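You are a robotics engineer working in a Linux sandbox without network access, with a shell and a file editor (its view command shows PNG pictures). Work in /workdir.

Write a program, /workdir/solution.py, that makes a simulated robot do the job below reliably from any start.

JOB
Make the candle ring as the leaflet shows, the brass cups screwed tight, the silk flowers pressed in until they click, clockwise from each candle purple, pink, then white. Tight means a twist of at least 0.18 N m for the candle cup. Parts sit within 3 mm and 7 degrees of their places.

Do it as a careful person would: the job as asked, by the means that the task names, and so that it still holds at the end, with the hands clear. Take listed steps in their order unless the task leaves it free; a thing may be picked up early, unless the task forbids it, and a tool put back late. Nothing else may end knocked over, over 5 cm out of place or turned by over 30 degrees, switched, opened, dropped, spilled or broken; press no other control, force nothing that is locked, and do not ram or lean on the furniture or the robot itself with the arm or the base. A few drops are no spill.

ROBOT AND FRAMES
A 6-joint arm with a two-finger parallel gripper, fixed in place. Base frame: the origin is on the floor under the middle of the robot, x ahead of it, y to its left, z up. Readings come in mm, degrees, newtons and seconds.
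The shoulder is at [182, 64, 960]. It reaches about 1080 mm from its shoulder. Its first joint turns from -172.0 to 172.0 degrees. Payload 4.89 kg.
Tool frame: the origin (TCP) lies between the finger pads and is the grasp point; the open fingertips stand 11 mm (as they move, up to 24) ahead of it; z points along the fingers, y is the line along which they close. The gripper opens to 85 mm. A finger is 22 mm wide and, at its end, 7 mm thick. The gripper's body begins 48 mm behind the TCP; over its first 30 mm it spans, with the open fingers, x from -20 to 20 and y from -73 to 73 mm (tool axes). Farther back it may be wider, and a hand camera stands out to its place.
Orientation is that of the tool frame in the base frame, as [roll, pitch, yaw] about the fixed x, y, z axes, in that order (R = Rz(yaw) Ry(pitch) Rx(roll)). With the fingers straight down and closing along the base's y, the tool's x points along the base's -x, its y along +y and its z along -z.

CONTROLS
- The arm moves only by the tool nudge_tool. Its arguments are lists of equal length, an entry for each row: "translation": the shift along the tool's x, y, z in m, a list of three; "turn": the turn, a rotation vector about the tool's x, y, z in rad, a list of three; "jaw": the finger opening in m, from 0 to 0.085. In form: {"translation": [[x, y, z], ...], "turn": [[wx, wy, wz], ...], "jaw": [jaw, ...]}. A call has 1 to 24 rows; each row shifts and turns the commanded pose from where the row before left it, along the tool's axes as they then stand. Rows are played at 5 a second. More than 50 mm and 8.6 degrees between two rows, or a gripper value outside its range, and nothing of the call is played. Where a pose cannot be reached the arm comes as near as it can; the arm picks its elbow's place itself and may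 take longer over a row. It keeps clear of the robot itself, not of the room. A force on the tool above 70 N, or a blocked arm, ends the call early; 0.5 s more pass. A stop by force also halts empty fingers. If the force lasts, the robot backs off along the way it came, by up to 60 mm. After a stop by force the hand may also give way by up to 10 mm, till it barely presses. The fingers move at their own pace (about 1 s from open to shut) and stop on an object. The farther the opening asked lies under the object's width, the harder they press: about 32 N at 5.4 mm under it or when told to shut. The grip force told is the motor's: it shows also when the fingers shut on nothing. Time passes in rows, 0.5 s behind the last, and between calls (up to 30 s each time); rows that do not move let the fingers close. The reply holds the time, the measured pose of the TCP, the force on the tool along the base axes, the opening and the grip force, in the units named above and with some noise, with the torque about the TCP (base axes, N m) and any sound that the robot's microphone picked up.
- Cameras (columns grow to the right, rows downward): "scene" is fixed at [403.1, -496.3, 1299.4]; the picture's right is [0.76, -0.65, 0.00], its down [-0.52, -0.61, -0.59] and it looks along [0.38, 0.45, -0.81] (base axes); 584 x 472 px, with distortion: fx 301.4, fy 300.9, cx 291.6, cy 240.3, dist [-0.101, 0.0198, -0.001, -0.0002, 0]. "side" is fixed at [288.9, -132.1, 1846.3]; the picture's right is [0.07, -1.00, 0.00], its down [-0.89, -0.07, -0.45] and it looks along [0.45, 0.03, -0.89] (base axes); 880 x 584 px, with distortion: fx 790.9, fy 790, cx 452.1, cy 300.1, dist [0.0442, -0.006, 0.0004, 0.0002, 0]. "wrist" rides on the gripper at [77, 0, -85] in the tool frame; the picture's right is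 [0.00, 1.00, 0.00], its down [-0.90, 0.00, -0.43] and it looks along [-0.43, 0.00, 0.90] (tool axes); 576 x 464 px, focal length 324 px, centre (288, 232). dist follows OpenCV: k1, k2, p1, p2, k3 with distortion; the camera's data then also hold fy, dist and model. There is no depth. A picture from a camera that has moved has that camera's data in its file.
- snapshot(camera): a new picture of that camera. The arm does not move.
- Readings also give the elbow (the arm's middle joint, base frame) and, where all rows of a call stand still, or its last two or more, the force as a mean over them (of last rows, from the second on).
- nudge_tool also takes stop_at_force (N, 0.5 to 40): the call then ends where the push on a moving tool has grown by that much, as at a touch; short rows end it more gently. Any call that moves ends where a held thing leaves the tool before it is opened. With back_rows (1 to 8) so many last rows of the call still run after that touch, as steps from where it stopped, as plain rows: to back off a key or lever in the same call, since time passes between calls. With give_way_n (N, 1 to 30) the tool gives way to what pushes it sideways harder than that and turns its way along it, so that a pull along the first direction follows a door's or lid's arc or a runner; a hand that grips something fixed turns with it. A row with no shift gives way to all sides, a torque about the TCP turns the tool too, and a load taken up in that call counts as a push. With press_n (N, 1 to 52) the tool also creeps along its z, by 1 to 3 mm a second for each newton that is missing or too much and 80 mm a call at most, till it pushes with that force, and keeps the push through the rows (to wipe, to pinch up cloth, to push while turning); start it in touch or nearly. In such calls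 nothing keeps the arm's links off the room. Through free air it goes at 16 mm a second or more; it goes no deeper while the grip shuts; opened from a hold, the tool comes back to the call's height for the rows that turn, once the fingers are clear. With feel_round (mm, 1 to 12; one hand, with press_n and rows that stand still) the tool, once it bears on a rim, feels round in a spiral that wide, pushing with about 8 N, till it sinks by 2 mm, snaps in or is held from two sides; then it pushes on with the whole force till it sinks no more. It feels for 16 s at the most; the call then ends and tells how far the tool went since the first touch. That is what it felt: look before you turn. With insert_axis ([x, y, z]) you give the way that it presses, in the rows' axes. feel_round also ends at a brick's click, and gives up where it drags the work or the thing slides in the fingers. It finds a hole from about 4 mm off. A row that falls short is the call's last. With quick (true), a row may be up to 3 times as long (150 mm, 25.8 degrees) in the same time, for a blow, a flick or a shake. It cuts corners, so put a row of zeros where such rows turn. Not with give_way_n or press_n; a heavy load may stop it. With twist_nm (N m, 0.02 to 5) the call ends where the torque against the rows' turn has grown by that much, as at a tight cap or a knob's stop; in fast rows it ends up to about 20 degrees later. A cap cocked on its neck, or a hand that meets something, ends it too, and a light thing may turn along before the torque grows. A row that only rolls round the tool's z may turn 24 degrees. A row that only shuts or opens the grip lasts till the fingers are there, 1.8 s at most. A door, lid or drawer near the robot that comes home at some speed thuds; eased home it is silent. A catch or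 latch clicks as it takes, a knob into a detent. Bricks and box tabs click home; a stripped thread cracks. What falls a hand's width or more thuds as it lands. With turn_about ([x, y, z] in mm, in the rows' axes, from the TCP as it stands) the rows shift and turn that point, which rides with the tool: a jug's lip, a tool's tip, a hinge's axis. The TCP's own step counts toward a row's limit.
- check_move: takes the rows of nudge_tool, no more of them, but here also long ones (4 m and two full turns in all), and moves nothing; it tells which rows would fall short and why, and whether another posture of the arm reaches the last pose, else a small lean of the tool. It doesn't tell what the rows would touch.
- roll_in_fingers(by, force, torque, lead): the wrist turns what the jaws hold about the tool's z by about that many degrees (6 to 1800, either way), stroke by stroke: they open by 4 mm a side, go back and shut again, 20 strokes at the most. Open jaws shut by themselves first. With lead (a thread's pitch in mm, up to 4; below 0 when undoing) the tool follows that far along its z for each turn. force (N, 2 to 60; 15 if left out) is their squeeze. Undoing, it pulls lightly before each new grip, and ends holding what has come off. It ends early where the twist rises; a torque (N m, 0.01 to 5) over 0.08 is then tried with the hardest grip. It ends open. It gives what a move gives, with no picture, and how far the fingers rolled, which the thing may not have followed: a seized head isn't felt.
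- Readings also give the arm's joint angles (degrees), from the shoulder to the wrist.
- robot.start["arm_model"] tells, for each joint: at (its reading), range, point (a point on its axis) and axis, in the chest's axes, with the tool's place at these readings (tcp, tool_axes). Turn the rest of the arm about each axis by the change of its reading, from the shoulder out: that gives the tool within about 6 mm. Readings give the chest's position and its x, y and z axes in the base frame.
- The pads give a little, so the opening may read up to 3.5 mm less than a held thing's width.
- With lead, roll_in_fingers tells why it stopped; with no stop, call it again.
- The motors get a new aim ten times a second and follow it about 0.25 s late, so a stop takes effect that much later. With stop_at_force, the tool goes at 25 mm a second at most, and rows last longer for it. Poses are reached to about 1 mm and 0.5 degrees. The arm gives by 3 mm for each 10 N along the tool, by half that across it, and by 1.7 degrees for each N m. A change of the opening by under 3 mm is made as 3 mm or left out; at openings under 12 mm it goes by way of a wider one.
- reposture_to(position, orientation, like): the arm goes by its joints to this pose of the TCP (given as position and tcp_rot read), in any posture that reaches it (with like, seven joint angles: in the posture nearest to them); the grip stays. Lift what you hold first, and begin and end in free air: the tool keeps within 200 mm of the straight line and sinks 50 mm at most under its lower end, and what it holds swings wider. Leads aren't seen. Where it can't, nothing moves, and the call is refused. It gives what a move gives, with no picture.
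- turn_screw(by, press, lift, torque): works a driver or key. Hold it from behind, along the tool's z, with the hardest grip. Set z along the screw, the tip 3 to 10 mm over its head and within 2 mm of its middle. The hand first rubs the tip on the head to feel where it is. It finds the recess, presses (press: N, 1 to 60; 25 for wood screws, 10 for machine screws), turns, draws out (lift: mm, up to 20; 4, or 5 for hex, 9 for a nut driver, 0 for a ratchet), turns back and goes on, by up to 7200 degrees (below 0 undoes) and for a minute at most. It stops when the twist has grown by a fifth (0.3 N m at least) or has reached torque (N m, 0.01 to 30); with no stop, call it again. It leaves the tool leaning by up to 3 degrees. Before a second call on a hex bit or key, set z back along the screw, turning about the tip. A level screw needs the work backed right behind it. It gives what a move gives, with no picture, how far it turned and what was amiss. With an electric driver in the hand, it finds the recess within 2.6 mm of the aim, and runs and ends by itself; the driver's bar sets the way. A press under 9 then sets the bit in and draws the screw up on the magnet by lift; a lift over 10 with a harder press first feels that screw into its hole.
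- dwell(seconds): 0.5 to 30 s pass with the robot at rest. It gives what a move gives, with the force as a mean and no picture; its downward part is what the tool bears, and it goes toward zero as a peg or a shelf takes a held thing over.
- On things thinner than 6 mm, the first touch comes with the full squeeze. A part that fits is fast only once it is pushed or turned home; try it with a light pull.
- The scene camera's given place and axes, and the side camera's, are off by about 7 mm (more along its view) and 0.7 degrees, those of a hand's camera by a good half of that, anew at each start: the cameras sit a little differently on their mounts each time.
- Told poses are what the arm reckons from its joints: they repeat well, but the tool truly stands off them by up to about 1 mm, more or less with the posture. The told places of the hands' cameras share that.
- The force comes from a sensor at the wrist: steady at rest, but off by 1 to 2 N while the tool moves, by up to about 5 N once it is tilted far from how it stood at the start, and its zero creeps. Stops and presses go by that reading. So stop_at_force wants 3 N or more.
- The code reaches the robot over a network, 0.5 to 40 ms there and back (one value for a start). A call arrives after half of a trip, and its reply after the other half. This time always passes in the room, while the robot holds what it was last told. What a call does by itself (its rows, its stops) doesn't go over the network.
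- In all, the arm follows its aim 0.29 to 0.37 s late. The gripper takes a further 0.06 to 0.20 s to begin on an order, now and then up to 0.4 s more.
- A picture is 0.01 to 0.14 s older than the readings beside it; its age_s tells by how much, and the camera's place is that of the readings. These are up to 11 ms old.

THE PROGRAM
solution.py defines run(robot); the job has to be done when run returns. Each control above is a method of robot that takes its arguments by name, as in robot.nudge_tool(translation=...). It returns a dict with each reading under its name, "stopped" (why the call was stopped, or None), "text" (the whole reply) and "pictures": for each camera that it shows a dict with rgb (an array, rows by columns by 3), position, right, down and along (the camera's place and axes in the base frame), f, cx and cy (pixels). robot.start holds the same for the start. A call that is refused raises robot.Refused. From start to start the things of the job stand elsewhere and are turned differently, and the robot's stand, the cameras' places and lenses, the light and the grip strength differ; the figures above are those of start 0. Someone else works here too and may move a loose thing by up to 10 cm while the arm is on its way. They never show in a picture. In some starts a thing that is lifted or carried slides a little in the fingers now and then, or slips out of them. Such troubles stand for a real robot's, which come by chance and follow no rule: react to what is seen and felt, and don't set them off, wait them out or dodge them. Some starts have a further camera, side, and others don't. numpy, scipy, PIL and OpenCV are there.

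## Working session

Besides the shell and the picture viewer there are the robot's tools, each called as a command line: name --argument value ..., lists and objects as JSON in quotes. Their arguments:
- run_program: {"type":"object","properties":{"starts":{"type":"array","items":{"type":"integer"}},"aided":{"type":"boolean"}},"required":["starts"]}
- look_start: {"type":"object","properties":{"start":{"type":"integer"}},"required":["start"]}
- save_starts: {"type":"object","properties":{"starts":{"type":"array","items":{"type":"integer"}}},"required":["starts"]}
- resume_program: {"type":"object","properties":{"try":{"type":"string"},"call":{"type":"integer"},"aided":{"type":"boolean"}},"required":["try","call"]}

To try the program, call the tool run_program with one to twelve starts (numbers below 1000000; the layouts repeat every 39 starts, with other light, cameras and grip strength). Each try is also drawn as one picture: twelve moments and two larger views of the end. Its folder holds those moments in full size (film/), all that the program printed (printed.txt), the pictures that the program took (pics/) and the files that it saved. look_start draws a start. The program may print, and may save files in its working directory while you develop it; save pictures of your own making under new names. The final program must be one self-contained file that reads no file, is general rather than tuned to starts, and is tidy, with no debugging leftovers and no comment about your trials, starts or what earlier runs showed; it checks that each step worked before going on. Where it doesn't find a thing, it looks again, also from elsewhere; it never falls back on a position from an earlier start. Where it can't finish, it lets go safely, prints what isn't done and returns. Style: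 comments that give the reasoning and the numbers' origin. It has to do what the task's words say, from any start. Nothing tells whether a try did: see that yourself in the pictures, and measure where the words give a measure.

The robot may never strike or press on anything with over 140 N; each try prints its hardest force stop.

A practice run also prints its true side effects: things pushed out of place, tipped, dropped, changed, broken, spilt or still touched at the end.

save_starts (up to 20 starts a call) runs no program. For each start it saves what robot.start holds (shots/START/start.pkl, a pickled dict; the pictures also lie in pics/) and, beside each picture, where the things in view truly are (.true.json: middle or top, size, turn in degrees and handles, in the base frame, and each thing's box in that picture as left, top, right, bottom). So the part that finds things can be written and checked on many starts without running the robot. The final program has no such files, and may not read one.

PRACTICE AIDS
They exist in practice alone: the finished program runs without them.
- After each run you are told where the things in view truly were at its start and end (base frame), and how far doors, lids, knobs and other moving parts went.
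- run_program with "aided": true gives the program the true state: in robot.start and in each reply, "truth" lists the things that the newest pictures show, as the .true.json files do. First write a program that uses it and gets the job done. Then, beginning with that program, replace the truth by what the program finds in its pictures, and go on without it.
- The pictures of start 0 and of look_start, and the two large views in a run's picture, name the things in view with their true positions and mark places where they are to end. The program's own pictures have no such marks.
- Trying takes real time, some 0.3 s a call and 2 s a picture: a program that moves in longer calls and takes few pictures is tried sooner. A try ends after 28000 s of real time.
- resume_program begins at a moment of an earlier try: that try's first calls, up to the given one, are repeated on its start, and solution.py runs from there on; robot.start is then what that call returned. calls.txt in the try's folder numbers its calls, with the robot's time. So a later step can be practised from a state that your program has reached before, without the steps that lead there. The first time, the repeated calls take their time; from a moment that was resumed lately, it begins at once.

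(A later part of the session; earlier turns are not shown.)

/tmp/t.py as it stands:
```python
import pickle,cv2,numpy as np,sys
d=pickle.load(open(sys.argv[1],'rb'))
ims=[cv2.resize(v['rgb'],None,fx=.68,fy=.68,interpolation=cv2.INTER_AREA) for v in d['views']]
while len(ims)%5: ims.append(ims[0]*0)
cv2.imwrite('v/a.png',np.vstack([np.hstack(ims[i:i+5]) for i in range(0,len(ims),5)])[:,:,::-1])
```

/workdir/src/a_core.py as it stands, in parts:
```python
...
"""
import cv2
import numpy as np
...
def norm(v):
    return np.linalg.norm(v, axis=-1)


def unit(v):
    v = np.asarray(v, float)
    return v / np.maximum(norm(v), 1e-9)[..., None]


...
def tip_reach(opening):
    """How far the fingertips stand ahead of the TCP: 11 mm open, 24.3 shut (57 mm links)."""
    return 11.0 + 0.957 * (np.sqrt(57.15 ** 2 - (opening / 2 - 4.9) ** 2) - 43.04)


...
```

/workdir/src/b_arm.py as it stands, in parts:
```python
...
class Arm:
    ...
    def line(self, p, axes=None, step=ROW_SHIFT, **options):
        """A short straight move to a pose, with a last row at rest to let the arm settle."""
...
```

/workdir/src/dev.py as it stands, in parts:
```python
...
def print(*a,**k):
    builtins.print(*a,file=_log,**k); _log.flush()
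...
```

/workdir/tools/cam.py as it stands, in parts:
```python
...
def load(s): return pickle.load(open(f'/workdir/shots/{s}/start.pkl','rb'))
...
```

run_program --starts '[2,7,11,13,19,23,25,28,34,37]' --aided true

```text
start 2: the program ran to its end; ended at 46 s after 29 calls; force stops 0; side effects: none; picture: runs/011_start2/film.png
truly, at the start (base frame, mm): moss ring middle [594.0, -99.0, 761.0], turned -89.0 degrees; leaf collar middle [581.0, 402.0, 746.0], turned -173.0 degrees; dinner candle middle [633.0, 282.0, 811.0], turned -88.0 degrees; leaf collar middle [726.0, 205.0, 746.0], turned -3.0 degrees; dinner candle middle [636.0, 202.0, 811.0], turned -88.0 degrees; leaf collar middle [489.0, 248.0, 746.0], turned -2.0 degrees; dinner candle middle [639.0, 122.0, 811.0], turned -88.0 degrees; candle cup middle [693.0, 415.0, 754.0], turned -100.0 degrees; candle cup middle [529.0, 175.0, 754.0], turned -3.0 degrees; candle cup middle [493.0, 345.0, 754.0], turned -28.0 degrees; silk chrysanthemum middle [458.0, -322.0, 767.0], turned -88.0 degrees; silk chrysanthemum middle [469.0, -604.0, 761.0], turned 39.0 degrees; silk chrysanthemum middle [579.0, -612.0, 761.0], turned -103.0 degrees; silk rose middle [461.0, -405.0, 777.0], turned -88.0 degrees; silk rose middle [694.0, -565.0, 771.0], turned -119.0 degrees; silk rose middle [750.0, -374.0, 771.0], turned 124.0 degrees
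truly, at the end (base frame, mm): moss ring middle [594.0, -99.0, 761.0], turned -89.0 degrees; leaf collar middle [581.0, 402.0, 746.0], turned -173.0 degrees; dinner candle middle [633.0, 282.0, 811.0], turned -88.0 degrees; leaf collar middle [726.0, 205.0, 746.0], turned -3.0 degrees; dinner candle middle [636.0, 202.0, 811.0], turned -88.0 degrees; leaf collar middle [489.0, 248.0, 746.0], turned -2.0 degrees; dinner candle middle [639.0, 122.0, 811.0], turned -88.0 degrees; candle cup middle [693.0, 415.0, 754.0], turned -100.0 degrees; candle cup middle [529.0, 175.0, 754.0], turned -3.0 degrees; candle cup middle [493.0, 345.0, 754.0], turned -28.0 degrees; silk chrysanthemum middle [458.0, -322.0, 767.0], turned -88.0 degrees; silk chrysanthemum middle [469.0, -604.0, 761.0], turned 39.0 degrees; silk chrysanthemum middle [579.0, -612.0, 761.0], turned -103.0 degrees; silk rose middle [461.0, -405.0, 777.0], turned -88.0 degrees; silk rose middle [694.0, -565.0, 771.0], turned -119.0 degrees; silk rose middle [750.0, -374.0, 771.0], turned 124.0 degrees

start 7: the program ran to its end; ended at 45 s after 29 calls; force stops 0; side effects: none; picture: runs/011_start7/film.png
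truly, at the start (base frame, mm): moss ring middle [798.0, 40.0, 761.0], turned -88.0 degrees; leaf collar middle [678.0, 250.0, 746.0], turned -90.0 degrees; dinner candle middle [843.0, 440.0, 811.0], turned -90.0 degrees; leaf collar middle [682.0, 355.0, 746.0], turned 64.0 degrees; dinner candle middle [843.0, 360.0, 811.0], turned -90.0 degrees; leaf collar middle [946.0, 411.0, 746.0], turned -177.0 degrees; dinner candle middle [843.0, 280.0, 811.0], turned -90.0 degrees; candle cup middle [653.0, 498.0, 754.0], turned -139.0 degrees; candle cup middle [777.0, 350.0, 754.0], turned 152.0 degrees; candle cup middle [1034.0, 273.0, 754.0], turned -65.0 degrees; silk chrysanthemum middle [653.0, -177.0, 767.0], turned -92.0 degrees; silk chrysanthemum middle [733.0, -261.0, 767.0], turned -92.0 degrees; silk chrysanthemum middle [895.0, -344.0, 761.0], turned 120.0 degrees; silk rose middle [651.0, -260.0, 777.0], turned -92.0 degrees; silk rose middle [841.0, -459.0, 771.0], turned 39.0 degrees; silk rose middle [941.0, -256.0, 771.0], turned -71.0 degrees
truly, at the end (base frame, mm): moss ring middle [798.0, 40.0, 761.0], turned -88.0 degrees; leaf collar middle [678.0, 250.0, 746.0], turned -90.0 degrees; dinner candle middle [843.0, 440.0, 811.0], turned -90.0 degrees; leaf collar middle [682.0, 355.0, 746.0], turned 64.0 degrees; dinner candle middle [843.0, 360.0, 811.0], turned -90.0 degrees; leaf collar middle [946.0, 411.0, 746.0], turned -177.0 degrees; dinner candle middle [843.0, 280.0, 811.0], turned -90.0 degrees; candle cup middle [653.0, 498.0, 754.0], turned -139.0 degrees; candle cup middle [777.0, 350.0, 754.0], turned 152.0 degrees; candle cup middle [1034.0, 273.0, 754.0], turned -65.0 degrees; silk chrysanthemum middle [653.0, -177.0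, 767.0], turned -92.0 degrees; silk chrysanthemum middle [733.0, -261.0, 767.0], turned -92.0 degrees; silk chrysanthemum middle [895.0, -344.0, 761.0], turned 120.0 degrees; silk rose middle [651.0, -260.0, 777.0], turned -92.0 degrees; silk rose middle [841.0, -459.0, 771.0], turned 39.0 degrees; silk rose middle [941.0, -256.0, 771.0], turned -71.0 degrees

start 11: the program ran to its end; ended at 46 s after 29 calls; force stops 0; side effects: none; picture: runs/011_start11/film.png
truly, at the start (base frame, mm): moss ring middle [739.0, -161.0, 761.0], turned -94.0 degrees; leaf collar middle [613.0, 59.0, 746.0], turned -82.0 degrees; dinner candle middle [782.0, 246.0, 811.0], turned -85.0 degrees; leaf collar middle [751.0, 380.0, 746.0], turned 159.0 degrees; dinner candle middle [789.0, 166.0, 811.0], turned -85.0 degrees; leaf collar middle [680.0, 270.0, 746.0], turned -76.0 degrees; dinner candle middle [796.0, 87.0, 811.0], turned -85.0 degrees; candle cup middle [705.0, 79.0, 758.0], turned -93.0 degrees; candle cup middle [939.0, 150.0, 754.0], turned 2.0 degrees; candle cup middle [647.0, 370.0, 754.0], turned -17.0 degrees; silk chrysanthemum middle [865.0, -392.0, 761.0], turned 155.0 degrees; silk chrysanthemum middle [704.0, -454.0, 767.0], turned -90.0 degrees; silk chrysanthemum middle [786.0, -536.0, 767.0], turned -90.0 degrees; silk rose middle [622.0, -456.0, 777.0], turned -90.0 degrees; silk rose middle [704.0, -538.0, 777.0], turned -90.0 degrees; silk rose middle [979.0, -524.0, 771.0], turned 24.0 degrees
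truly, at the end (base frame, mm): moss ring middle [739.0, -161.0, 761.0], turned -94.0 degrees; leaf collar middle [613.0, 59.0, 746.0], turned -82.0 degrees; dinner candle middle [782.0, 246.0, 811.0], turned -85.0 degrees; leaf collar middle [751.0, 380.0, 746.0], turned 159.0 degrees; dinner candle middle [789.0, 166.0, 811.0], turned -85.0 degrees; leaf collar middle [680.0, 270.0, 746.0], turned -76.0 degrees; dinner candle middle [796.0, 87.0, 811.0], turned -85.0 degrees; candle cup middle [705.0, 79.0, 758.0], turned -93.0 degrees; candle cup middle [939.0, 150.0, 754.0], turned 2.0 degrees; candle cup middle [647.0, 370.0, 754.0], turned -17.0 degrees; silk chrysanthemum middle [865.0, -392.0, 761.0], turned 155.0 degrees; silk chrysanthemum middle [704.0, -454.0, 767.0], turned -90.0 degrees; silk chrysanthemum middle [786.0, -536.0, 767.0], turned -90.0 degrees; silk rose middle [622.0, -456.0, 777.0], turned -90.0 degrees; silk rose middle [704.0, -538.0, 777.0], turned -90.0 degrees; silk rose middle [979.0, -524.0, 771.0], turned 24.0 degrees

start 13: the program ran to its end; ended at 46 s after 29 calls; force stops 0; side effects: none; picture: runs/011_start13/film.png
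truly, at the start (base frame, mm): moss ring middle [641.0, -54.0, 761.0], turned -89.0 degrees; leaf collar middle [532.0, 158.0, 746.0], turned -92.0 degrees; dinner candle middle [700.0, 358.0, 811.0], turned -89.0 degrees; leaf collar middle [519.0, 301.0, 746.0], turned -87.0 degrees; dinner candle middle [701.0, 278.0, 811.0], turned -89.0 degrees; leaf collar middle [541.0, 429.0, 746.0], turned 108.0 degrees; dinner candle middle [701.0, 198.0, 811.0], turned -89.0 degrees; candle cup middle [624.0, 291.0, 754.0], turned -151.0 degrees; candle cup middle [849.0, 190.0, 754.0], turned -97.0 degrees; candle cup middle [606.0, 195.0, 754.0], turned 34.0 degrees; silk chrysanthemum middle [574.0, -575.0, 761.0], turned -150.0 degrees; silk chrysanthemum middle [470.0, -518.0, 761.0], turned -164.0 degrees; silk chrysanthemum middle [686.0, -436.0, 767.0], turned -90.0 degrees; silk rose middle [522.0, -356.0, 777.0], turned -90.0 degrees; silk rose middle [691.0, -567.0, 771.0], turned 99.0 degrees; silk rose middle [686.0, -274.0, 777.0], turned -90.0 degrees
truly, at the end (base frame, mm): moss ring middle [641.0, -54.0, 761.0], turned -89.0 degrees; leaf collar middle [532.0, 158.0, 746.0], turned -92.0 degrees; dinner candle middle [700.0, 358.0, 811.0], turned -89.0 degrees; leaf collar middle [519.0, 301.0, 746.0], turned -87.0 degrees; dinner candle middle [701.0, 278.0, 811.0], turned -89.0 degrees; leaf collar middle [541.0, 429.0, 746.0], turned 108.0 degrees; dinner candle middle [701.0, 198.0, 811.0], turned -89.0 degrees; candle cup middle [624.0, 291.0, 754.0], turned -151.0 degrees; candle cup middle [849.0, 190.0, 754.0], turned -97.0 degrees; candle cup middle [606.0, 195.0, 754.0], turned 34.0 degrees; silk chrysanthemum middle [574.0, -575.0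, 761.0], turned -150.0 degrees; silk chrysanthemum middle [470.0, -518.0, 761.0], turned -164.0 degrees; silk chrysanthemum middle [686.0, -436.0, 767.0], turned -90.0 degrees; silk rose middle [522.0, -356.0, 777.0], turned -90.0 degrees; silk rose middle [691.0, -567.0, 771.0], turned 99.0 degrees; silk rose middle [686.0, -274.0, 777.0], turned -90.0 degrees

start 19: the program ran to its end; ended at 45 s after 29 calls; force stops 0; side effects: none; picture: runs/011_start19/film.png
truly, at the start (base frame, mm): moss ring middle [704.0, 0.0, 761.0], turned -90.0 degrees; leaf collar middle [638.0, 210.0, 746.0], turned -96.0 degrees; dinner candle middle [739.0, 408.0, 811.0], turned -93.0 degrees; leaf collar middle [562.0, 334.0, 746.0], turned -78.0 degrees; dinner candle middle [735.0, 328.0, 811.0], turned -93.0 degrees; leaf collar middle [600.0, 462.0, 746.0], turned 158.0 degrees; dinner candle middle [731.0, 249.0, 811.0], turned -93.0 degrees; candle cup middle [647.0, 356.0, 754.0], turned -178.0 degrees; candle cup middle [816.0, 252.0, 754.0], turned -67.0 degrees; candle cup middle [843.0, 374.0, 754.0], turned -177.0 degrees; silk chrysanthemum middle [869.0, -219.0, 761.0], turned -146.0 degrees; silk chrysanthemum middle [652.0, -290.0, 767.0], turned -92.0 degrees; silk chrysanthemum middle [731.0, -375.0, 767.0], turned -92.0 degrees; silk rose middle [570.0, -289.0, 777.0], turned -92.0 degrees; silk rose middle [699.0, -500.0, 771.0], turned -25.0 degrees; silk rose middle [882.0, -333.0, 771.0], turned 5.0 degrees
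truly, at the end (base frame, mm): moss ring middle [704.0, 0.0, 761.0], turned -90.0 degrees; leaf collar middle [638.0, 210.0, 746.0], turned -96.0 degrees; dinner candle middle [739.0, 408.0, 811.0], turned -93.0 degrees; leaf collar middle [562.0, 334.0, 746.0], turned -78.0 degrees; dinner candle middle [735.0, 328.0, 811.0], turned -93.0 degrees; leaf collar middle [600.0, 462.0, 746.0], turned 158.0 degrees; dinner candle middle [731.0, 249.0, 811.0], turned -93.0 degrees; candle cup middle [647.0, 356.0, 754.0], turned -178.0 degrees; candle cup middle [816.0, 252.0, 754.0], turned -67.0 degrees; candle cup middle [843.0, 374.0, 754.0], turned -177.0 degrees; silk chrysanthemum middle [869.0, -219.0, 761.0], turned -146.0 degrees; silk chrysanthemum middle [652.0, -290.0, 767.0], turned -92.0 degrees; silk chrysanthemum middle [731.0, -375.0, 767.0], turned -92.0 degrees; silk rose middle [570.0, -289.0, 777.0], turned -92.0 degrees; silk rose middle [699.0, -500.0, 771.0], turned -25.0 degrees; silk rose middle [882.0, -333.0, 771.0], turned 5.0 degrees

start 23: the program ran to its end; ended at 46 s after 29 calls; force stops 0; side effects: none; picture: runs/011_start23/film.png
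truly, at the start (base frame, mm): moss ring middle [792.0, -90.0, 761.0], turned 0.0 degrees; leaf collar middle [663.0, 296.0, 746.0], turned 175.0 degrees; dinner candle middle [845.0, 313.0, 811.0], turned -90.0 degrees; leaf collar middle [645.0, 161.0, 746.0], turned 62.0 degrees; dinner candle middle [845.0, 233.0, 811.0], turned -90.0 degrees; leaf collar middle [1016.0, 161.0, 746.0], turned 29.0 degrees; dinner candle middle [845.0, 153.0, 811.0], turned -90.0 degrees; candle cup middle [805.0, 430.0, 754.0], turned 167.0 degrees; candle cup middle [736.0, 258.0, 754.0], turned -82.0 degrees; candle cup middle [725.0, 380.0, 754.0], turned 14.0 degrees; silk chrysanthemum middle [664.0, -337.0, 767.0], turned -88.0 degrees; silk chrysanthemum middle [623.0, -539.0, 761.0], turned 164.0 degrees; silk chrysanthemum middle [956.0, -438.0, 761.0], turned -25.0 degrees; silk rose middle [668.0, -421.0, 777.0], turned -88.0 degrees; silk rose middle [883.0, -589.0, 771.0], turned 2.0 degrees; silk rose middle [829.0, -333.0, 777.0], turned -88.0 degrees
truly, at the end (base frame, mm): moss ring middle [792.0, -90.0, 761.0], turned 0.0 degrees; leaf collar middle [663.0, 296.0, 746.0], turned 175.0 degrees; dinner candle middle [845.0, 313.0, 811.0], turned -90.0 degrees; leaf collar middle [645.0, 161.0, 746.0], turned 62.0 degrees; dinner candle middle [845.0, 233.0, 811.0], turned -90.0 degrees; leaf collar middle [1016.0, 161.0, 746.0], turned 29.0 degrees; dinner candle middle [845.0, 153.0, 811.0], turned -90.0 degrees; candle cup middle [805.0, 430.0, 754.0], turned 167.0 degrees; candle cup middle [736.0, 258.0, 754.0], turned -82.0 degrees; candle cup middle [725.0, 380.0, 754.0], turned 14.0 degrees; silk chrysanthemum middle [664.0, -337.0, 767.0], turned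 -88.0 degrees; silk chrysanthemum middle [623.0, -539.0, 761.0], turned 164.0 degrees; silk chrysanthemum middle [956.0, -438.0, 761.0], turned -25.0 degrees; silk rose middle [668.0, -421.0, 777.0], turned -88.0 degrees; silk rose middle [883.0, -589.0, 771.0], turned 2.0 degrees; silk rose middle [829.0, -333.0, 777.0], turned -88.0 degrees

start 25: the program ran to its end; ended at 46 s after 29 calls; force stops 0; side effects: none; picture: runs/011_start25/film.png
truly, at the start (base frame, mm): moss ring middle [662.0, -155.0, 761.0], turned -90.0 degrees; leaf collar middle [600.0, 54.0, 746.0], turned -89.0 degrees; dinner candle middle [708.0, 251.0, 811.0], turned -81.0 degrees; leaf collar middle [591.0, 156.0, 746.0], turned 12.0 degrees; dinner candle middle [721.0, 172.0, 811.0], turned -81.0 degrees; leaf collar middle [533.0, 277.0, 746.0], turned -88.0 degrees; dinner candle middle [734.0, 93.0, 811.0], turned -81.0 degrees; candle cup middle [603.0, 238.0, 754.0], turned 103.0 degrees; candle cup middle [618.0, 357.0, 754.0], turned 56.0 degrees; candle cup middle [534.0, 392.0, 754.0], turned 11.0 degrees; silk chrysanthemum middle [500.0, -363.0, 767.0], turned -89.0 degrees; silk chrysanthemum middle [587.0, -659.0, 761.0], turned 152.0 degrees; silk chrysanthemum middle [858.0, -495.0, 761.0], turned -106.0 degrees; silk rose middle [502.0, -446.0, 777.0], turned -89.0 degrees; silk rose middle [585.0, -527.0, 777.0], turned -89.0 degrees; silk rose middle [664.0, -362.0, 777.0], turned -89.0 degrees
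truly, at the end (base frame, mm): moss ring middle [662.0, -155.0, 761.0], turned -90.0 degrees; leaf collar middle [600.0, 54.0, 746.0], turned -89.0 degrees; dinner candle middle [708.0, 251.0, 811.0], turned -81.0 degrees; leaf collar middle [591.0, 156.0, 746.0], turned 12.0 degrees; dinner candle middle [721.0, 172.0, 811.0], turned -81.0 degrees; leaf collar middle [533.0, 277.0, 746.0], turned -88.0 degrees; dinner candle middle [734.0, 93.0, 811.0], turned -81.0 degrees; candle cup middle [603.0, 238.0, 754.0], turned 103.0 degrees; candle cup middle [618.0, 357.0, 754.0], turned 56.0 degrees; candle cup middle [534.0, 392.0, 754.0], turned 11.0 degrees; silk chrysanthemum middle [500.0, -363.0, 767.0], turned -89.0 degrees; silk chrysanthemum middle [587.0, -659.0, 761.0], turned 152.0 degrees; silk chrysanthemum middle [858.0, -495.0, 761.0], turned -106.0 degrees; silk rose middle [502.0, -446.0, 777.0], turned -89.0 degrees; silk rose middle [585.0, -527.0, 777.0], turned -89.0 degrees; silk rose middle [664.0, -362.0, 777.0], turned -89.0 degrees

start 28: the program ran to its end; ended at 47 s after 29 calls; force stops 0; side effects: none; picture: runs/011_start28/film.png
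truly, at the start (base frame, mm): moss ring middle [604.0, -50.0, 761.0], turned -90.0 degrees; leaf collar middle [478.0, 150.0, 746.0], turned -90.0 degrees; dinner candle middle [623.0, 327.0, 811.0], turned -83.0 degrees; leaf collar middle [527.0, 261.0, 746.0], turned -160.0 degrees; dinner candle middle [633.0, 248.0, 811.0], turned -83.0 degrees; leaf collar middle [587.0, 428.0, 746.0], turned -166.0 degrees; dinner candle middle [643.0, 169.0, 811.0], turned -83.0 degrees; candle cup middle [713.0, 466.0, 754.0], turned -119.0 degrees; candle cup middle [746.0, 226.0, 754.0], turned -100.0 degrees; candle cup middle [801.0, 271.0, 754.0], turned -125.0 degrees; silk chrysanthemum middle [446.0, -264.0, 767.0], turned -87.0 degrees; silk chrysanthemum middle [741.0, -485.0, 761.0], turned 18.0 degrees; silk chrysanthemum middle [829.0, -290.0, 761.0], turned -179.0 degrees; silk rose middle [450.0, -347.0, 777.0], turned -87.0 degrees; silk rose middle [519.0, -531.0, 771.0], turned -26.0 degrees; silk rose middle [610.0, -258.0, 777.0], turned -87.0 degrees
truly, at the end (base frame, mm): moss ring middle [604.0, -50.0, 761.0], turned -90.0 degrees; leaf collar middle [478.0, 150.0, 746.0], turned -90.0 degrees; dinner candle middle [623.0, 327.0, 811.0], turned -83.0 degrees; leaf collar middle [527.0, 261.0, 746.0], turned -160.0 degrees; dinner candle middle [633.0, 248.0, 811.0], turned -83.0 degrees; leaf collar middle [587.0, 428.0, 746.0], turned -166.0 degrees; dinner candle middle [643.0, 169.0, 811.0], turned -83.0 degrees; candle cup middle [713.0, 466.0, 754.0], turned -119.0 degrees; candle cup middle [746.0, 226.0, 754.0], turned -100.0 degrees; candle cup middle [801.0, 271.0, 754.0], turned -125.0 degrees; silk chrysanthemum middle [446.0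, -264.0, 767.0], turned -87.0 degrees; silk chrysanthemum middle [741.0, -485.0, 761.0], turned 18.0 degrees; silk chrysanthemum middle [829.0, -290.0, 761.0], turned -179.0 degrees; silk rose middle [450.0, -347.0, 777.0], turned -87.0 degrees; silk rose middle [519.0, -531.0, 771.0], turned -26.0 degrees; silk rose middle [610.0, -258.0, 777.0], turned -87.0 degrees

start 34: the program ran to its end; ended at 44 s after 29 calls; force stops 0; side effects: none; picture: runs/011_start34/film.png
truly, at the start (base frame, mm): moss ring middle [705.0, -106.0, 761.0], turned -90.0 degrees; leaf collar middle [613.0, 101.0, 746.0], turned -89.0 degrees; dinner candle middle [732.0, 305.0, 811.0], turned -89.0 degrees; leaf collar middle [554.0, 240.0, 746.0], turned 84.0 degrees; dinner candle middle [733.0, 225.0, 811.0], turned -89.0 degrees; leaf collar middle [608.0, 347.0, 746.0], turned 88.0 degrees; dinner candle middle [735.0, 145.0, 811.0], turned -89.0 degrees; candle cup middle [665.0, 203.0, 754.0], turned -117.0 degrees; candle cup middle [818.0, 130.0, 754.0], turned 14.0 degrees; candle cup middle [838.0, 234.0, 754.0], turned 136.0 degrees; silk chrysanthemum middle [610.0, -611.0, 761.0], turned 83.0 degrees; silk chrysanthemum middle [822.0, -482.0, 761.0], turned 58.0 degrees; silk chrysanthemum middle [724.0, -475.0, 767.0], turned -89.0 degrees; silk rose middle [559.0, -398.0, 777.0], turned -89.0 degrees; silk rose middle [563.0, -529.0, 771.0], turned 28.0 degrees; silk rose middle [810.0, -351.0, 771.0], turned 117.0 degrees
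truly, at the end (base frame, mm): moss ring middle [705.0, -106.0, 761.0], turned -90.0 degrees; leaf collar middle [613.0, 101.0, 746.0], turned -89.0 degrees; dinner candle middle [732.0, 305.0, 811.0], turned -89.0 degrees; leaf collar middle [554.0, 240.0, 746.0], turned 84.0 degrees; dinner candle middle [733.0, 225.0, 811.0], turned -89.0 degrees; leaf collar middle [608.0, 347.0, 746.0], turned 88.0 degrees; dinner candle middle [735.0, 145.0, 811.0], turned -89.0 degrees; candle cup middle [665.0, 203.0, 754.0], turned -117.0 degrees; candle cup middle [818.0, 130.0, 754.0], turned 14.0 degrees; candle cup middle [838.0, 234.0, 754.0], turned 136.0 degrees; silk chrysanthemum middle [610.0, -611.0, 761.0], turned 83.0 degrees; silk chrysanthemum middle [822.0, -482.0, 761.0], turned 58.0 degrees; silk chrysanthemum middle [724.0, -475.0, 767.0], turned -89.0 degrees; silk rose middle [559.0, -398.0, 777.0], turned -89.0 degrees; silk rose middle [563.0, -529.0, 771.0], turned 28.0 degrees; silk rose middle [810.0, -351.0, 771.0], turned 117.0 degrees

start 37: the program ran to its end; ended at 44 s after 29 calls; force stops 0; side effects: none; picture: runs/011_start37/film.png
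truly, at the start (base frame, mm): moss ring middle [654.0, -50.0, 761.0], turned -90.0 degrees; leaf collar middle [542.0, 155.0, 746.0], turned -90.0 degrees; dinner candle middle [678.0, 321.0, 811.0], turned -86.0 degrees; leaf collar middle [544.0, 261.0, 746.0], turned -149.0 degrees; dinner candle middle [683.0, 241.0, 811.0], turned -86.0 degrees; leaf collar middle [575.0, 432.0, 746.0], turned 56.0 degrees; dinner candle middle [688.0, 161.0, 811.0], turned -86.0 degrees; candle cup middle [762.0, 164.0, 754.0], turned -3.0 degrees; candle cup middle [488.0, 342.0, 754.0], turned 176.0 degrees; candle cup middle [824.0, 385.0, 754.0], turned 126.0 degrees; silk chrysanthemum middle [673.0, -549.0, 761.0], turned 106.0 degrees; silk chrysanthemum middle [589.0, -371.0, 767.0], turned -83.0 degrees; silk chrysanthemum middle [698.0, -281.0, 761.0], turned 44.0 degrees; silk rose middle [508.0, -382.0, 777.0], turned -83.0 degrees; silk rose middle [599.0, -453.0, 777.0], turned -83.0 degrees; silk rose middle [865.0, -435.0, 771.0], turned -74.0 degrees
truly, at the end (base frame, mm): moss ring middle [654.0, -50.0, 761.0], turned -90.0 degrees; leaf collar middle [542.0, 155.0, 746.0], turned -90.0 degrees; dinner candle middle [678.0, 321.0, 811.0], turned -86.0 degrees; leaf collar middle [544.0, 261.0, 746.0], turned -149.0 degrees; dinner candle middle [683.0, 241.0, 811.0], turned -86.0 degrees; leaf collar middle [575.0, 432.0, 746.0], turned 56.0 degrees; dinner candle middle [688.0, 161.0, 811.0], turned -86.0 degrees; candle cup middle [762.0, 164.0, 754.0], turned -3.0 degrees; candle cup middle [488.0, 342.0, 754.0], turned 176.0 degrees; candle cup middle [824.0, 385.0, 754.0], turned 126.0 degrees; silk chrysanthemum middle [673.0, -549.0, 761.0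], turned 106.0 degrees; silk chrysanthemum middle [589.0, -371.0, 767.0], turned -83.0 degrees; silk chrysanthemum middle [698.0, -281.0, 761.0], turned 44.0 degrees; silk rose middle [508.0, -382.0, 777.0], turned -83.0 degrees; silk rose middle [599.0, -453.0, 777.0], turned -83.0 degrees; silk rose middle [865.0, -435.0, 771.0], turned -74.0 degrees
```

```bash
cd /workdir && python /tmp/t.py runs/011_start23/data.pkl
```

```text
(no output)
```

View /workdir/v/a.png

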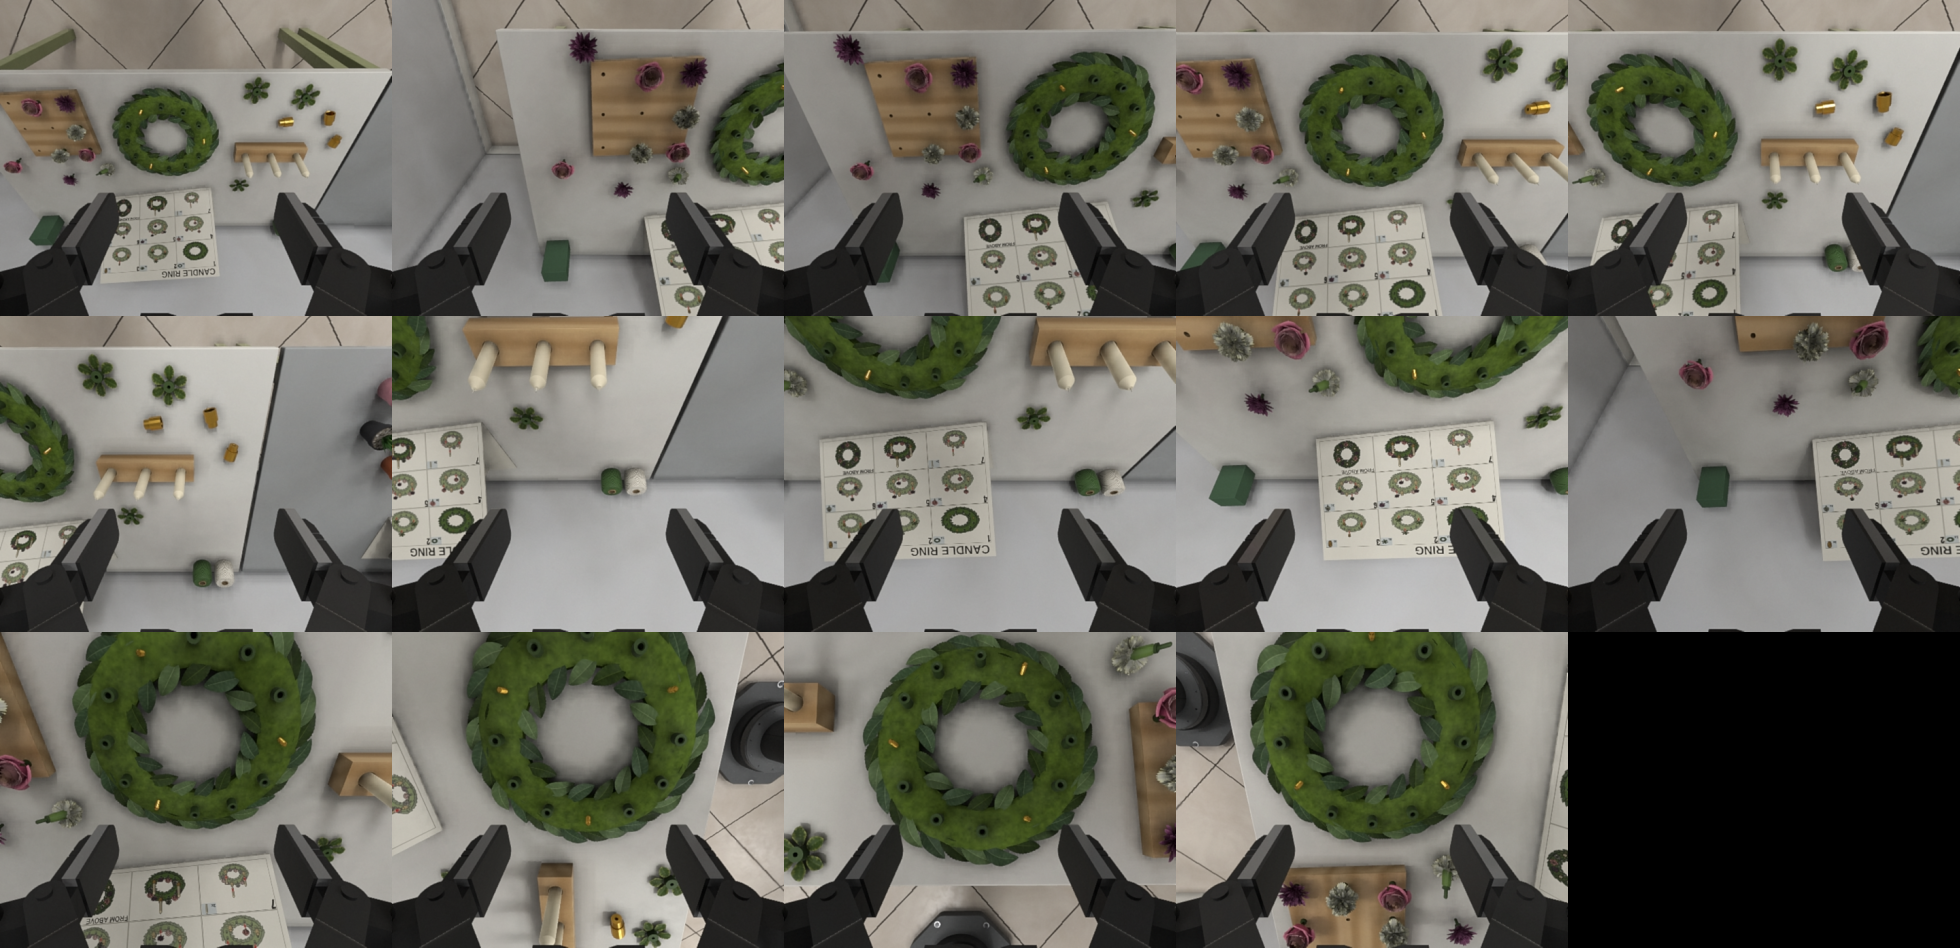

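```bash
cd /workdir && cat > tools/data.py <<'EOF'
import pickle,glob,numpy as np,cv2
np.set_printoptions(precision=2,suppress=True,linewidth=200)
FILES=sorted(glob.glob('/workdir/runs/011_start*/data.pkl'),key=lambda f:int(f.split('start')[1].split('/')[0]))
def each():
    for f in FILES: yield int(f.split('start')[1].split('/')[0]),pickle.load(open(f,'rb'))
def proj(d,v,X):
    c=(np.asarray(X,float)-(v['p']+v['axes']@d['place']))@(v['axes']@d['frame'])
    return 324.5*c[...,:2]/c[...,2:]+[288,232]
def grid(ims,cols,out='/workdir/v/a.png'):
    ims=[np.clip(i,0,255).astype(np.uint8) for i in ims]; ims=[np.dstack([i]*3) if i.ndim==2 else i for i in ims]
    h=max(i.shape[0] for i in ims); w=max(i.shape[1] for i in ims)
    ims=[cv2.copyMakeBorder(i,0,h-i.shape[0],0,w-i.shape[1],0) for i in ims]
    while len(ims)%cols: ims.append(ims[0]*0)
    cv2.imwrite(out,np.vstack([np.hstack(ims[i:i+cols]) for i in range(0,len(ims),cols)])[:,:,::-1])
EOF
cat > /tmp/t.py <<'EOF'
import sys; sys.path.insert(0,'/workdir/tools')
from data import *
rng=np.random.default_rng(0)
S={}
for s,d in each():
    T=d['truth']; ring=np.array([t for t in T if 'ring' in t['name']][0]['centre'],float); ring[2]=740
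    def samp(X,tags=('near',)):
        out=[]
        for v in d['views']:
            if v['tag'] not in tags: continue
            uv=proj(d,v,X).round().astype(int); ok=(uv[:,0]>0)&(uv[:,0]<575)&(uv[:,1]>0)&(uv[:,1]<280)
            im=cv2.GaussianBlur(v['rgb'].astype(np.float32),(0,0),.7)
            out.append(im[uv[ok,1],uv[ok,0]])
        return np.vstack(out)
    def ball(c,r,n=60): 
        x=rng.normal(size=(n,3)); return np.array(c)+r*x/np.linalg.norm(x,axis=1)[:,None]*rng.random((n,1))**.5
    w=np.median(samp(ball(ring,30)*[1,1,0]+[0,0,740]),0); wb=w/w[1]
    flat=cv2.cvtColor(d['views'][3]['rgb'],cv2.COLOR_RGB2GRAY).astype(np.float32); noise=np.median(np.abs(flat-cv2.GaussianBlur(flat,(0,0),1.5)))
    print(s,w,wb,'noise',noise)
    def add(k,X): S.setdefault(k,[]).append(samp(X)/wb/w[1]*140)
    for t in T:
        n=t['name']; c=np.array(t['centre'],float)
        if 'cup' in n: add('cup',ball(c,7))
        if 'dinner' in n: add('candle',ball(c+[0,0,20],4))
        if 'rose' in n: add('pink',ball(c+[0,0,14],15))
        if 'chrys' in n: add('purple',ball(c+[0,0,9],12))
        if 'collar' in n: add('collar',ball(c,10))
    cs=sorted([t['centre'] for t in T if 'dinner' in t['name']],key=lambda c:c[1]); cs=np.array(cs,float)
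    add('wood',ball((cs[0]+cs[1])/2*[1,1,0]+[-15,0,765],5))
    a=rng.random(200)*6.28; add('ring',ring+np.c_[np.cos(a),np.sin(a),a*0]*rng.uniform(80,150,(200,1))+[0,0,15])
    add('bench',ring+np.c_[rng.uniform(200,400,100),rng.uniform(350,450,100),np.zeros(100)])
    add('floor',ring+np.c_[rng.uniform(-250,-230,100),rng.uniform(-400,400,100),np.zeros(100)])
im=np.full((900,900,3),255,np.uint8)
col=dict(cup=(255,180,0),candle=(0,200,255),pink=(255,80,150),purple=(120,0,200),collar=(0,120,0),ring=(0,220,0),wood=(150,90,30),bench=(0,0,0),floor=(255,0,0))
for k,v in S.items():
    v=np.vstack(v); L=np.log(v+6); a=L[:,0]-L[:,1]; b=(L[:,0]+L[:,1])/2-L[:,2]
    print(k,len(v),'r-g',np.percentile(a,[2,10,50,90,98]),'y-b',np.percentile(b,[2,10,50,90,98]),'lum',np.percentile(v.mean(1),[2,50,98]).round())
    for x,y in list(zip(a,b))[::max(1,len(a)//1500)]: cv2.circle(im,(int(400+x*400),int(700-y*400)),1,col[k],-1)
for g in np.arange(-1,1.8,.25):
    cv2.line(im,(int(400+g*400),0),(int(400+g*400),900),(200,200,200)); cv2.line(im,(0,int(700-g*400)),(900,int(700-g*400)),(200,200,200))
grid([im],1)
EOF
python /tmp/t.py
```

```text
2 [153.32 150.62 144.83] [1.02 1.   0.96] noise 1.692131
7 [162.9  153.45 147.41] [1.06 1.   0.96] noise 1.5932121
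11 [129.48 120.76 111.76] [1.07 1.   0.93] noise 0.9265747
13 [158.23 157.91 153.8 ] [1.   1.   0.97] noise 1.8291855
19 [131.81 128.67 124.1 ] [1.02 1.   0.96] noise 1.2818909
23 [149.35 147.17 140.9 ] [1.01 1.   0.96] noise 0.8727627
25 [143.53 145.22 139.69] [0.99 1.   0.96] noise 1.1048584
28 [157.92 158.68 157.37] [1.   1.   0.99] noise 0.91218567
34 [150.68 148.82 144.44] [1.01 1.   0.97] noise 1.3917236
37 [140.87 141.32 139.32] [1.   1.   0.99] noise 1.1457748
collar 4644 r-g [-0.37 -0.27 -0.22 -0.15 -0.04] y-b [0.11 0.24 0.31 0.42 0.55] lum [ 8. 50. 75.]
candle 5159 r-g [0.03 0.03 0.04 0.05 0.06] y-b [0.1  0.11 0.12 0.15 0.17] lum [105. 162. 197.]
cup 4241 r-g [0.03 0.18 0.25 0.3  0.48] y-b [0.12 0.75 0.97 1.11 1.81] lum [ 35.  79. 183.]
purple 4322 r-g [0.36 0.46 0.56 0.71 0.82] y-b [-0.18 -0.16 -0.12 -0.08  0.  ] lum [ 7. 26. 53.]
pink 4169 r-g [0.24 0.27 0.34 0.46 0.63] y-b [0.06 0.08 0.17 0.28 0.36] lum [18. 46. 85.]
wood 1800 r-g [0.15 0.16 0.19 0.21 0.21] y-b [0.34 0.35 0.39 0.41 0.43] lum [ 95. 109. 133.]
ring 8027 r-g [-0.28 -0.25 -0.22 -0.19 -0.06] y-b [0.16 0.26 0.63 0.75 0.83] lum [24. 50. 71.]Traceback (most recent call last):
  File "/tmp/t.py", line 37, in <module>
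    print(k,len(v),'r-g',np.percentile(a,[2,10,50,90,98]),'y-b',np.percentile(b,[2,10,50,90,98]),'lum',np.percentile(v.mean(1),[2,50,98]).round())
                         ~~~~~~~~~~~~~^^^^^^^^^^^^^^^^^^^
    return _quantile_unchecked(
        a, q, axis, out, overwrite_input, method, keepdims, weights)
    return _ureduce(a,
                    func=_quantile_ureduce_func,
    ...<5 lines>...
                    overwrite_input=overwrite_input,
                    method=method)
    r = func(a, **kwargs)
    result = _quantile(arr,
                       quantiles=q,
    ...<2 lines>...
                       out=out,
                       weights=wgt)
    slices_having_nans = np.isnan(arr[-1, ...])
                                  ~~~^^^^^^^^^
IndexError: index -1 is out of bounds for axis 0 with size 0
```

View /workdir/v/a.png

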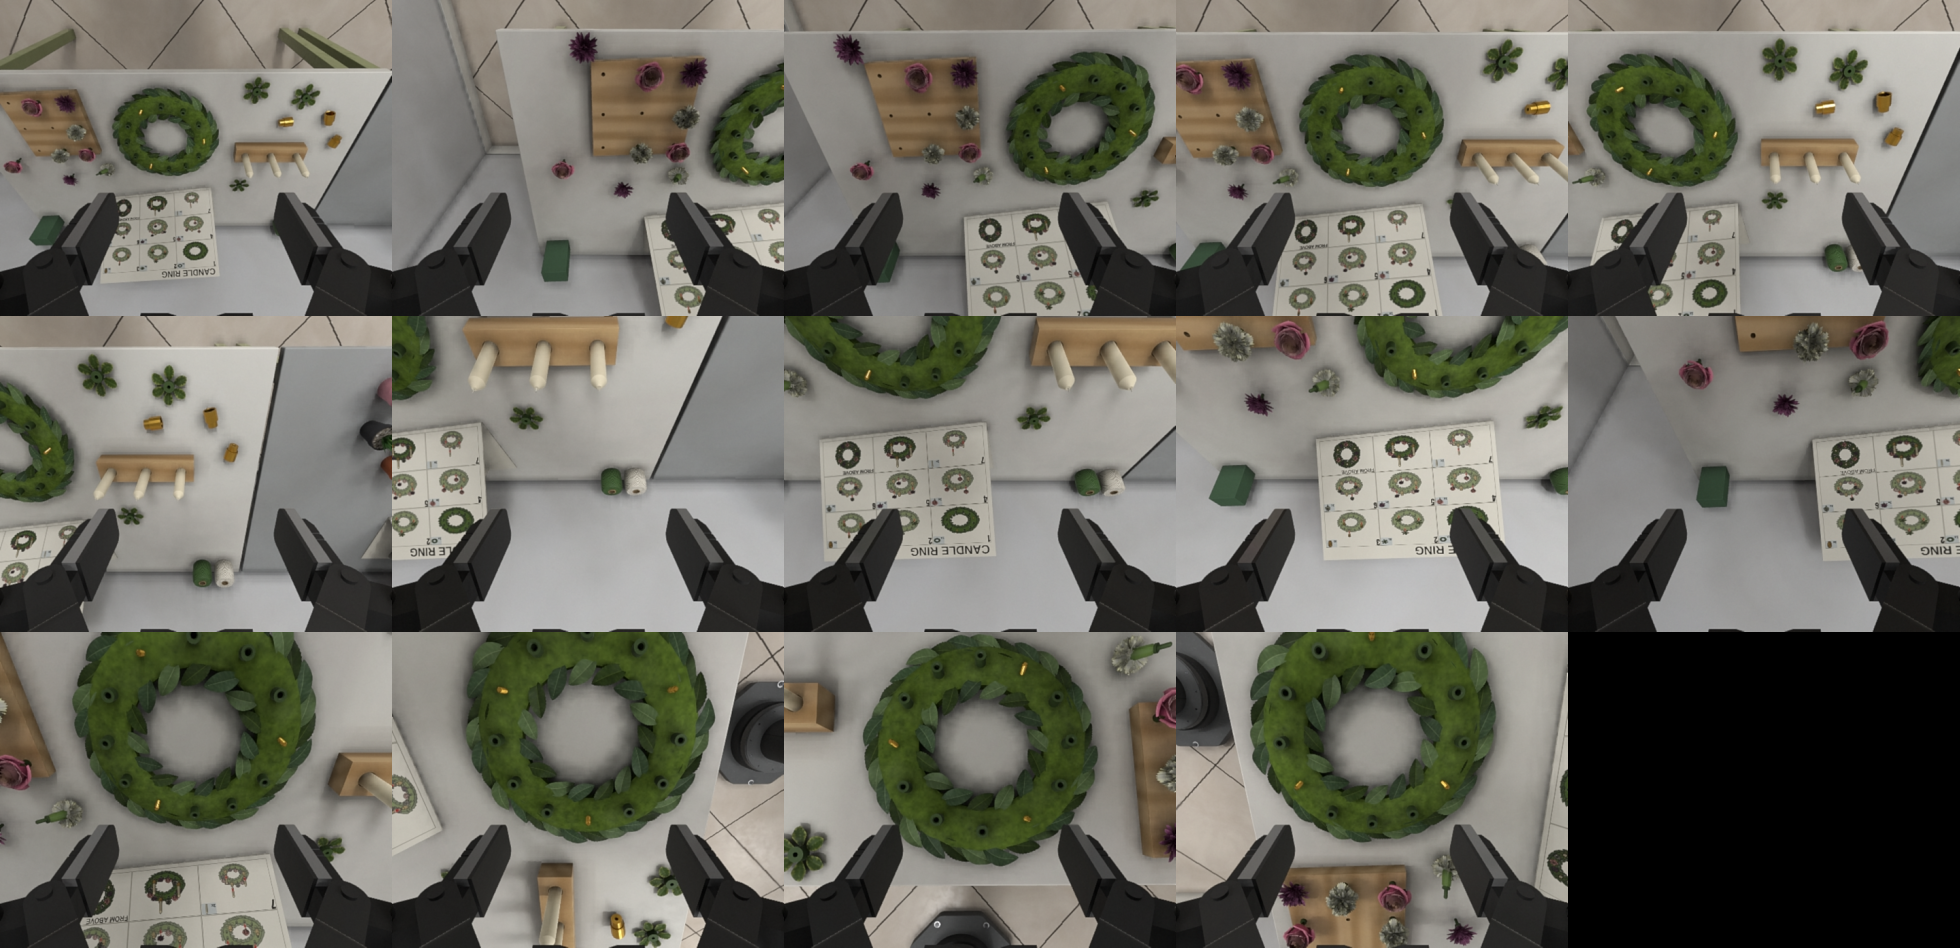

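```bash
cd /workdir
cat > src/d_see.py <<'EOF'


# ---------------------------------------------------------------- pictures

def ramp(value, zero, one):
    return np.clip((value - zero) / (one - zero), 0, 1)


def blur(image, sigma):
    return cv2.GaussianBlur(image, (0, 0), sigma)


def disc(radius):
    return cv2.getStructuringElement(cv2.MORPH_ELLIPSE, (2 * radius + 1, 2 * radius + 1))


def fill_hull(canvas, points, value):
    """Fill the convex hull of picture points, to an eighth of a pixel."""
    fixed = np.clip(points * 8, -3e4, 3e4).round().astype(np.int32)
    cv2.fillConvexPoly(canvas, cv2.convexHull(fixed), value, cv2.LINE_8, 3)


class Camera:
    """The wrist camera's lens, its mount in the tool frame, and its white balance."""

    def __init__(self, picture, p, axes):
        self.focal = np.array([picture["f"], picture.get("fy") or picture["f"]])
        self.centre = np.array([picture["cx"], picture["cy"]], float)
        self.place = axes.T @ (np.array(picture["position"]) - p)
        told = np.column_stack([picture["right"], picture["down"], picture["along"]])
        self.frame = Rotation.from_matrix(axes.T @ told).as_matrix()
        self.grey = np.ones(3)

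    @property
    def sight(self):
        """The line, in the tool frame, through the middle of what the fingers leave free."""
        return self.frame @ unit([0, -0.13, 1])


class View:
    """A wrist picture with the tool's pose, and how likely each pixel shows each material."""

    def __init__(self, camera, rgb, p, axes, opening):
        self.camera, self.rgb, self.p, self.axes, self.opening = camera, rgb, p, axes, opening
        self.shape = rgb.shape[:2]

    @property
    def eye(self):
        return self.p + self.axes @ self.camera.place

    def project(self, points):
        local = (points - self.eye) @ (self.axes @ self.camera.frame)
        return self.camera.centre + self.camera.focal * local[..., :2] / np.maximum(local[..., 2:], 5)

    def ray(self, pixels):
        flat = (np.asarray(pixels, float) - self.camera.centre) / self.camera.focal
        local = np.concatenate([flat, np.ones_like(flat[..., :1])], -1)
        return unit(local @ (self.axes @ self.camera.frame).T)

    def on_level(self, pixels, z):
        ray = self.ray(pixels)
        return self.eye + ray * (z - self.eye[2]) / np.minimum(ray[..., 2:], -0.05)

    def sample(self, image, points):
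        """An image's values at a grid of points in space; zero outside the picture."""
        pixels = self.project(points).astype(np.float32)
        return cv2.remap(image, pixels[..., 0], pixels[..., 1], cv2.INTER_LINEAR)

    @cached_property
    def clear(self):
        """One where the gripper does not hide the scene."""
        half, tip = self.opening / 2, tip_reach(self.opening)
        finger = [(12.5, half - 1, half + 9, tip + 1.5), (13, half - 1, half + 16, tip - 22),
                  (14.5, half - 1, half + 25, tip - 40)]
        links = [(14.5, half - 1, half + 25, tip - 34), (20, half - 9, half + 32, tip - 50),
                 (21, 5, 72, -62)]
        clear = np.ones(self.shape, np.float32)
        for side in (1, -1):
            for body in (finger, links):
                corners = [(sx * x, side * y, z) for x, *ys, z in body for y in ys for sx in (1, -1)]
                fill_hull(clear, self.project(self.p + np.array(corners) @ self.axes.T), 0.0)
        return clear

    @cached_property
    def maps(self):
        """Likelihoods from two log colour ratios, which exposure and shade hardly change.

        With the bench as grey, (red, yellow) measure about: leaves (-0.22, 0.3 to 0.7),
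        brass (0.25, 1.0), wood (0.19, 0.39), wax (0.04, 0.12), pink (0.35, 0.17), purple
        (0.55, -0.12). White petals have the bench's colour and are told by their texture.
        """
        r, g, b = np.moveaxis(np.log(blur(self.rgb / self.camera.grey, 0.8) + 6), -1, 0)
        red, yellow = r - g, (r + g) / 2 - b
        hue = np.degrees(np.arctan2(yellow, red))
        strength = np.hypot(red, yellow)
        light = blur((r + g) / 2, 0.7)
        rough = blur(np.hypot(*np.gradient(light)), 1.6)
        plain = ramp(strength, 0.22, 0.15) * ramp(np.abs(red), 0.11, 0.07)
        maps = {
            "green": ramp(red, -0.05, -0.13),
            "brass": ramp(yellow, 0.48, 0.64) * ramp(red, 0.0, 0.08) * ramp(hue, 58, 66),
            "wood": ramp(strength, 0.24, 0.34) * ramp(strength, 0.66, 0.54)
                    * ramp(np.abs(hue - 64), 14, 8),
            "wax": ramp(yellow, 0.05, 0.09) * ramp(yellow, 0.3, 0.2)
                   * ramp(np.abs(hue - 72), 30, 18),
            "pink": ramp(red, 0.11, 0.19) * ramp(np.abs(hue - 26), 26, 18),
            "purple": ramp(red, 0.12, 0.24) * ramp(hue, 8, 0),
            "white": cv2.morphologyEx(ramp(rough, 0.018, 0.036) * plain, cv2.MORPH_OPEN, disc(3)),
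        }
        return {name: (image * self.clear).astype(np.float32) for name, image in maps.items()}
EOF
sed -i 's/^import cv2$/from functools import cached_property\n\nimport cv2/' src/a_core.py
cat > tools/env.py <<'EOF'
import sys,os; sys.path.insert(0,'/workdir/tools')
from data import *
exec(compile(''.join(open(f'/workdir/src/{n}.py').read() for n in ('a_core','b_arm','c_plan','d_see')),'all','exec'))
def camera_of(d):
    v=d['views'][0]; c=Camera(v['cam'],v['p'],v['axes']); c.place=d['place']; return c
def views_of(d,c,*tags): return [View(c,v['rgb'],v['p'],v['axes'],v['width']) for v in d['views'] if v['tag'] in tags or not tags]
def view_pkl(f,c=None):
    p=pickle.load(open(f,'rb')); c=c or Camera(p,p['tcp'],p['R']); return View(c,p['rgb'],p['tcp'],p['R'],p['width'])
COL=dict(green=(0,200,0),brass=(255,220,0),wood=(130,80,30),wax=(0,200,255),pink=(255,90,150),purple=(130,0,220),white=(255,255,255))
def classes(v):
    im=sum(v.maps[k][...,None]*np.array(c) for k,c in COL.items()); im[v.clear==0]=v.rgb[v.clear==0]*1.5+[40,0,0]
    return im
EOF
cat > /tmp/t.py <<'EOF'
exec(open('/workdir/tools/env.py').read())
ims=[]
D=dict(each())
for s,k in ((7,2),(11,4),(13,12)):
    d=D[s]; c=camera_of(d); v=views_of(d,c)[k]
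    ring=np.array([t for t in d['truth'] if 'ring' in t['name']][0]['centre'],float)
    v0=views_of(d,c)[3]; u=v0.project(ring-[0,0,21]).astype(int); w=v0.rgb[u[1]-9:u[1]+9,u[0]-9:u[0]+9].mean((0,1)); c.grey=w/w[1]
    ims.append((v.rgb,classes(v)))
for n in ('w1','h9','w5'):
    v=view_pkl(f'runs/009_start0/{n}.pkl'); w=v.rgb[40:60,300:320].mean((0,1)) if n=='w1' else w; v.camera.grey=w/w[1]; ims.append((v.rgb,classes(v)))
grid([i[0] for i in ims[:3]]+[i[1] for i in ims[:3]]+[i[1] for i in ims[3:]],3)
EOF
python /tmp/t.py
```

```text
(no output)
```

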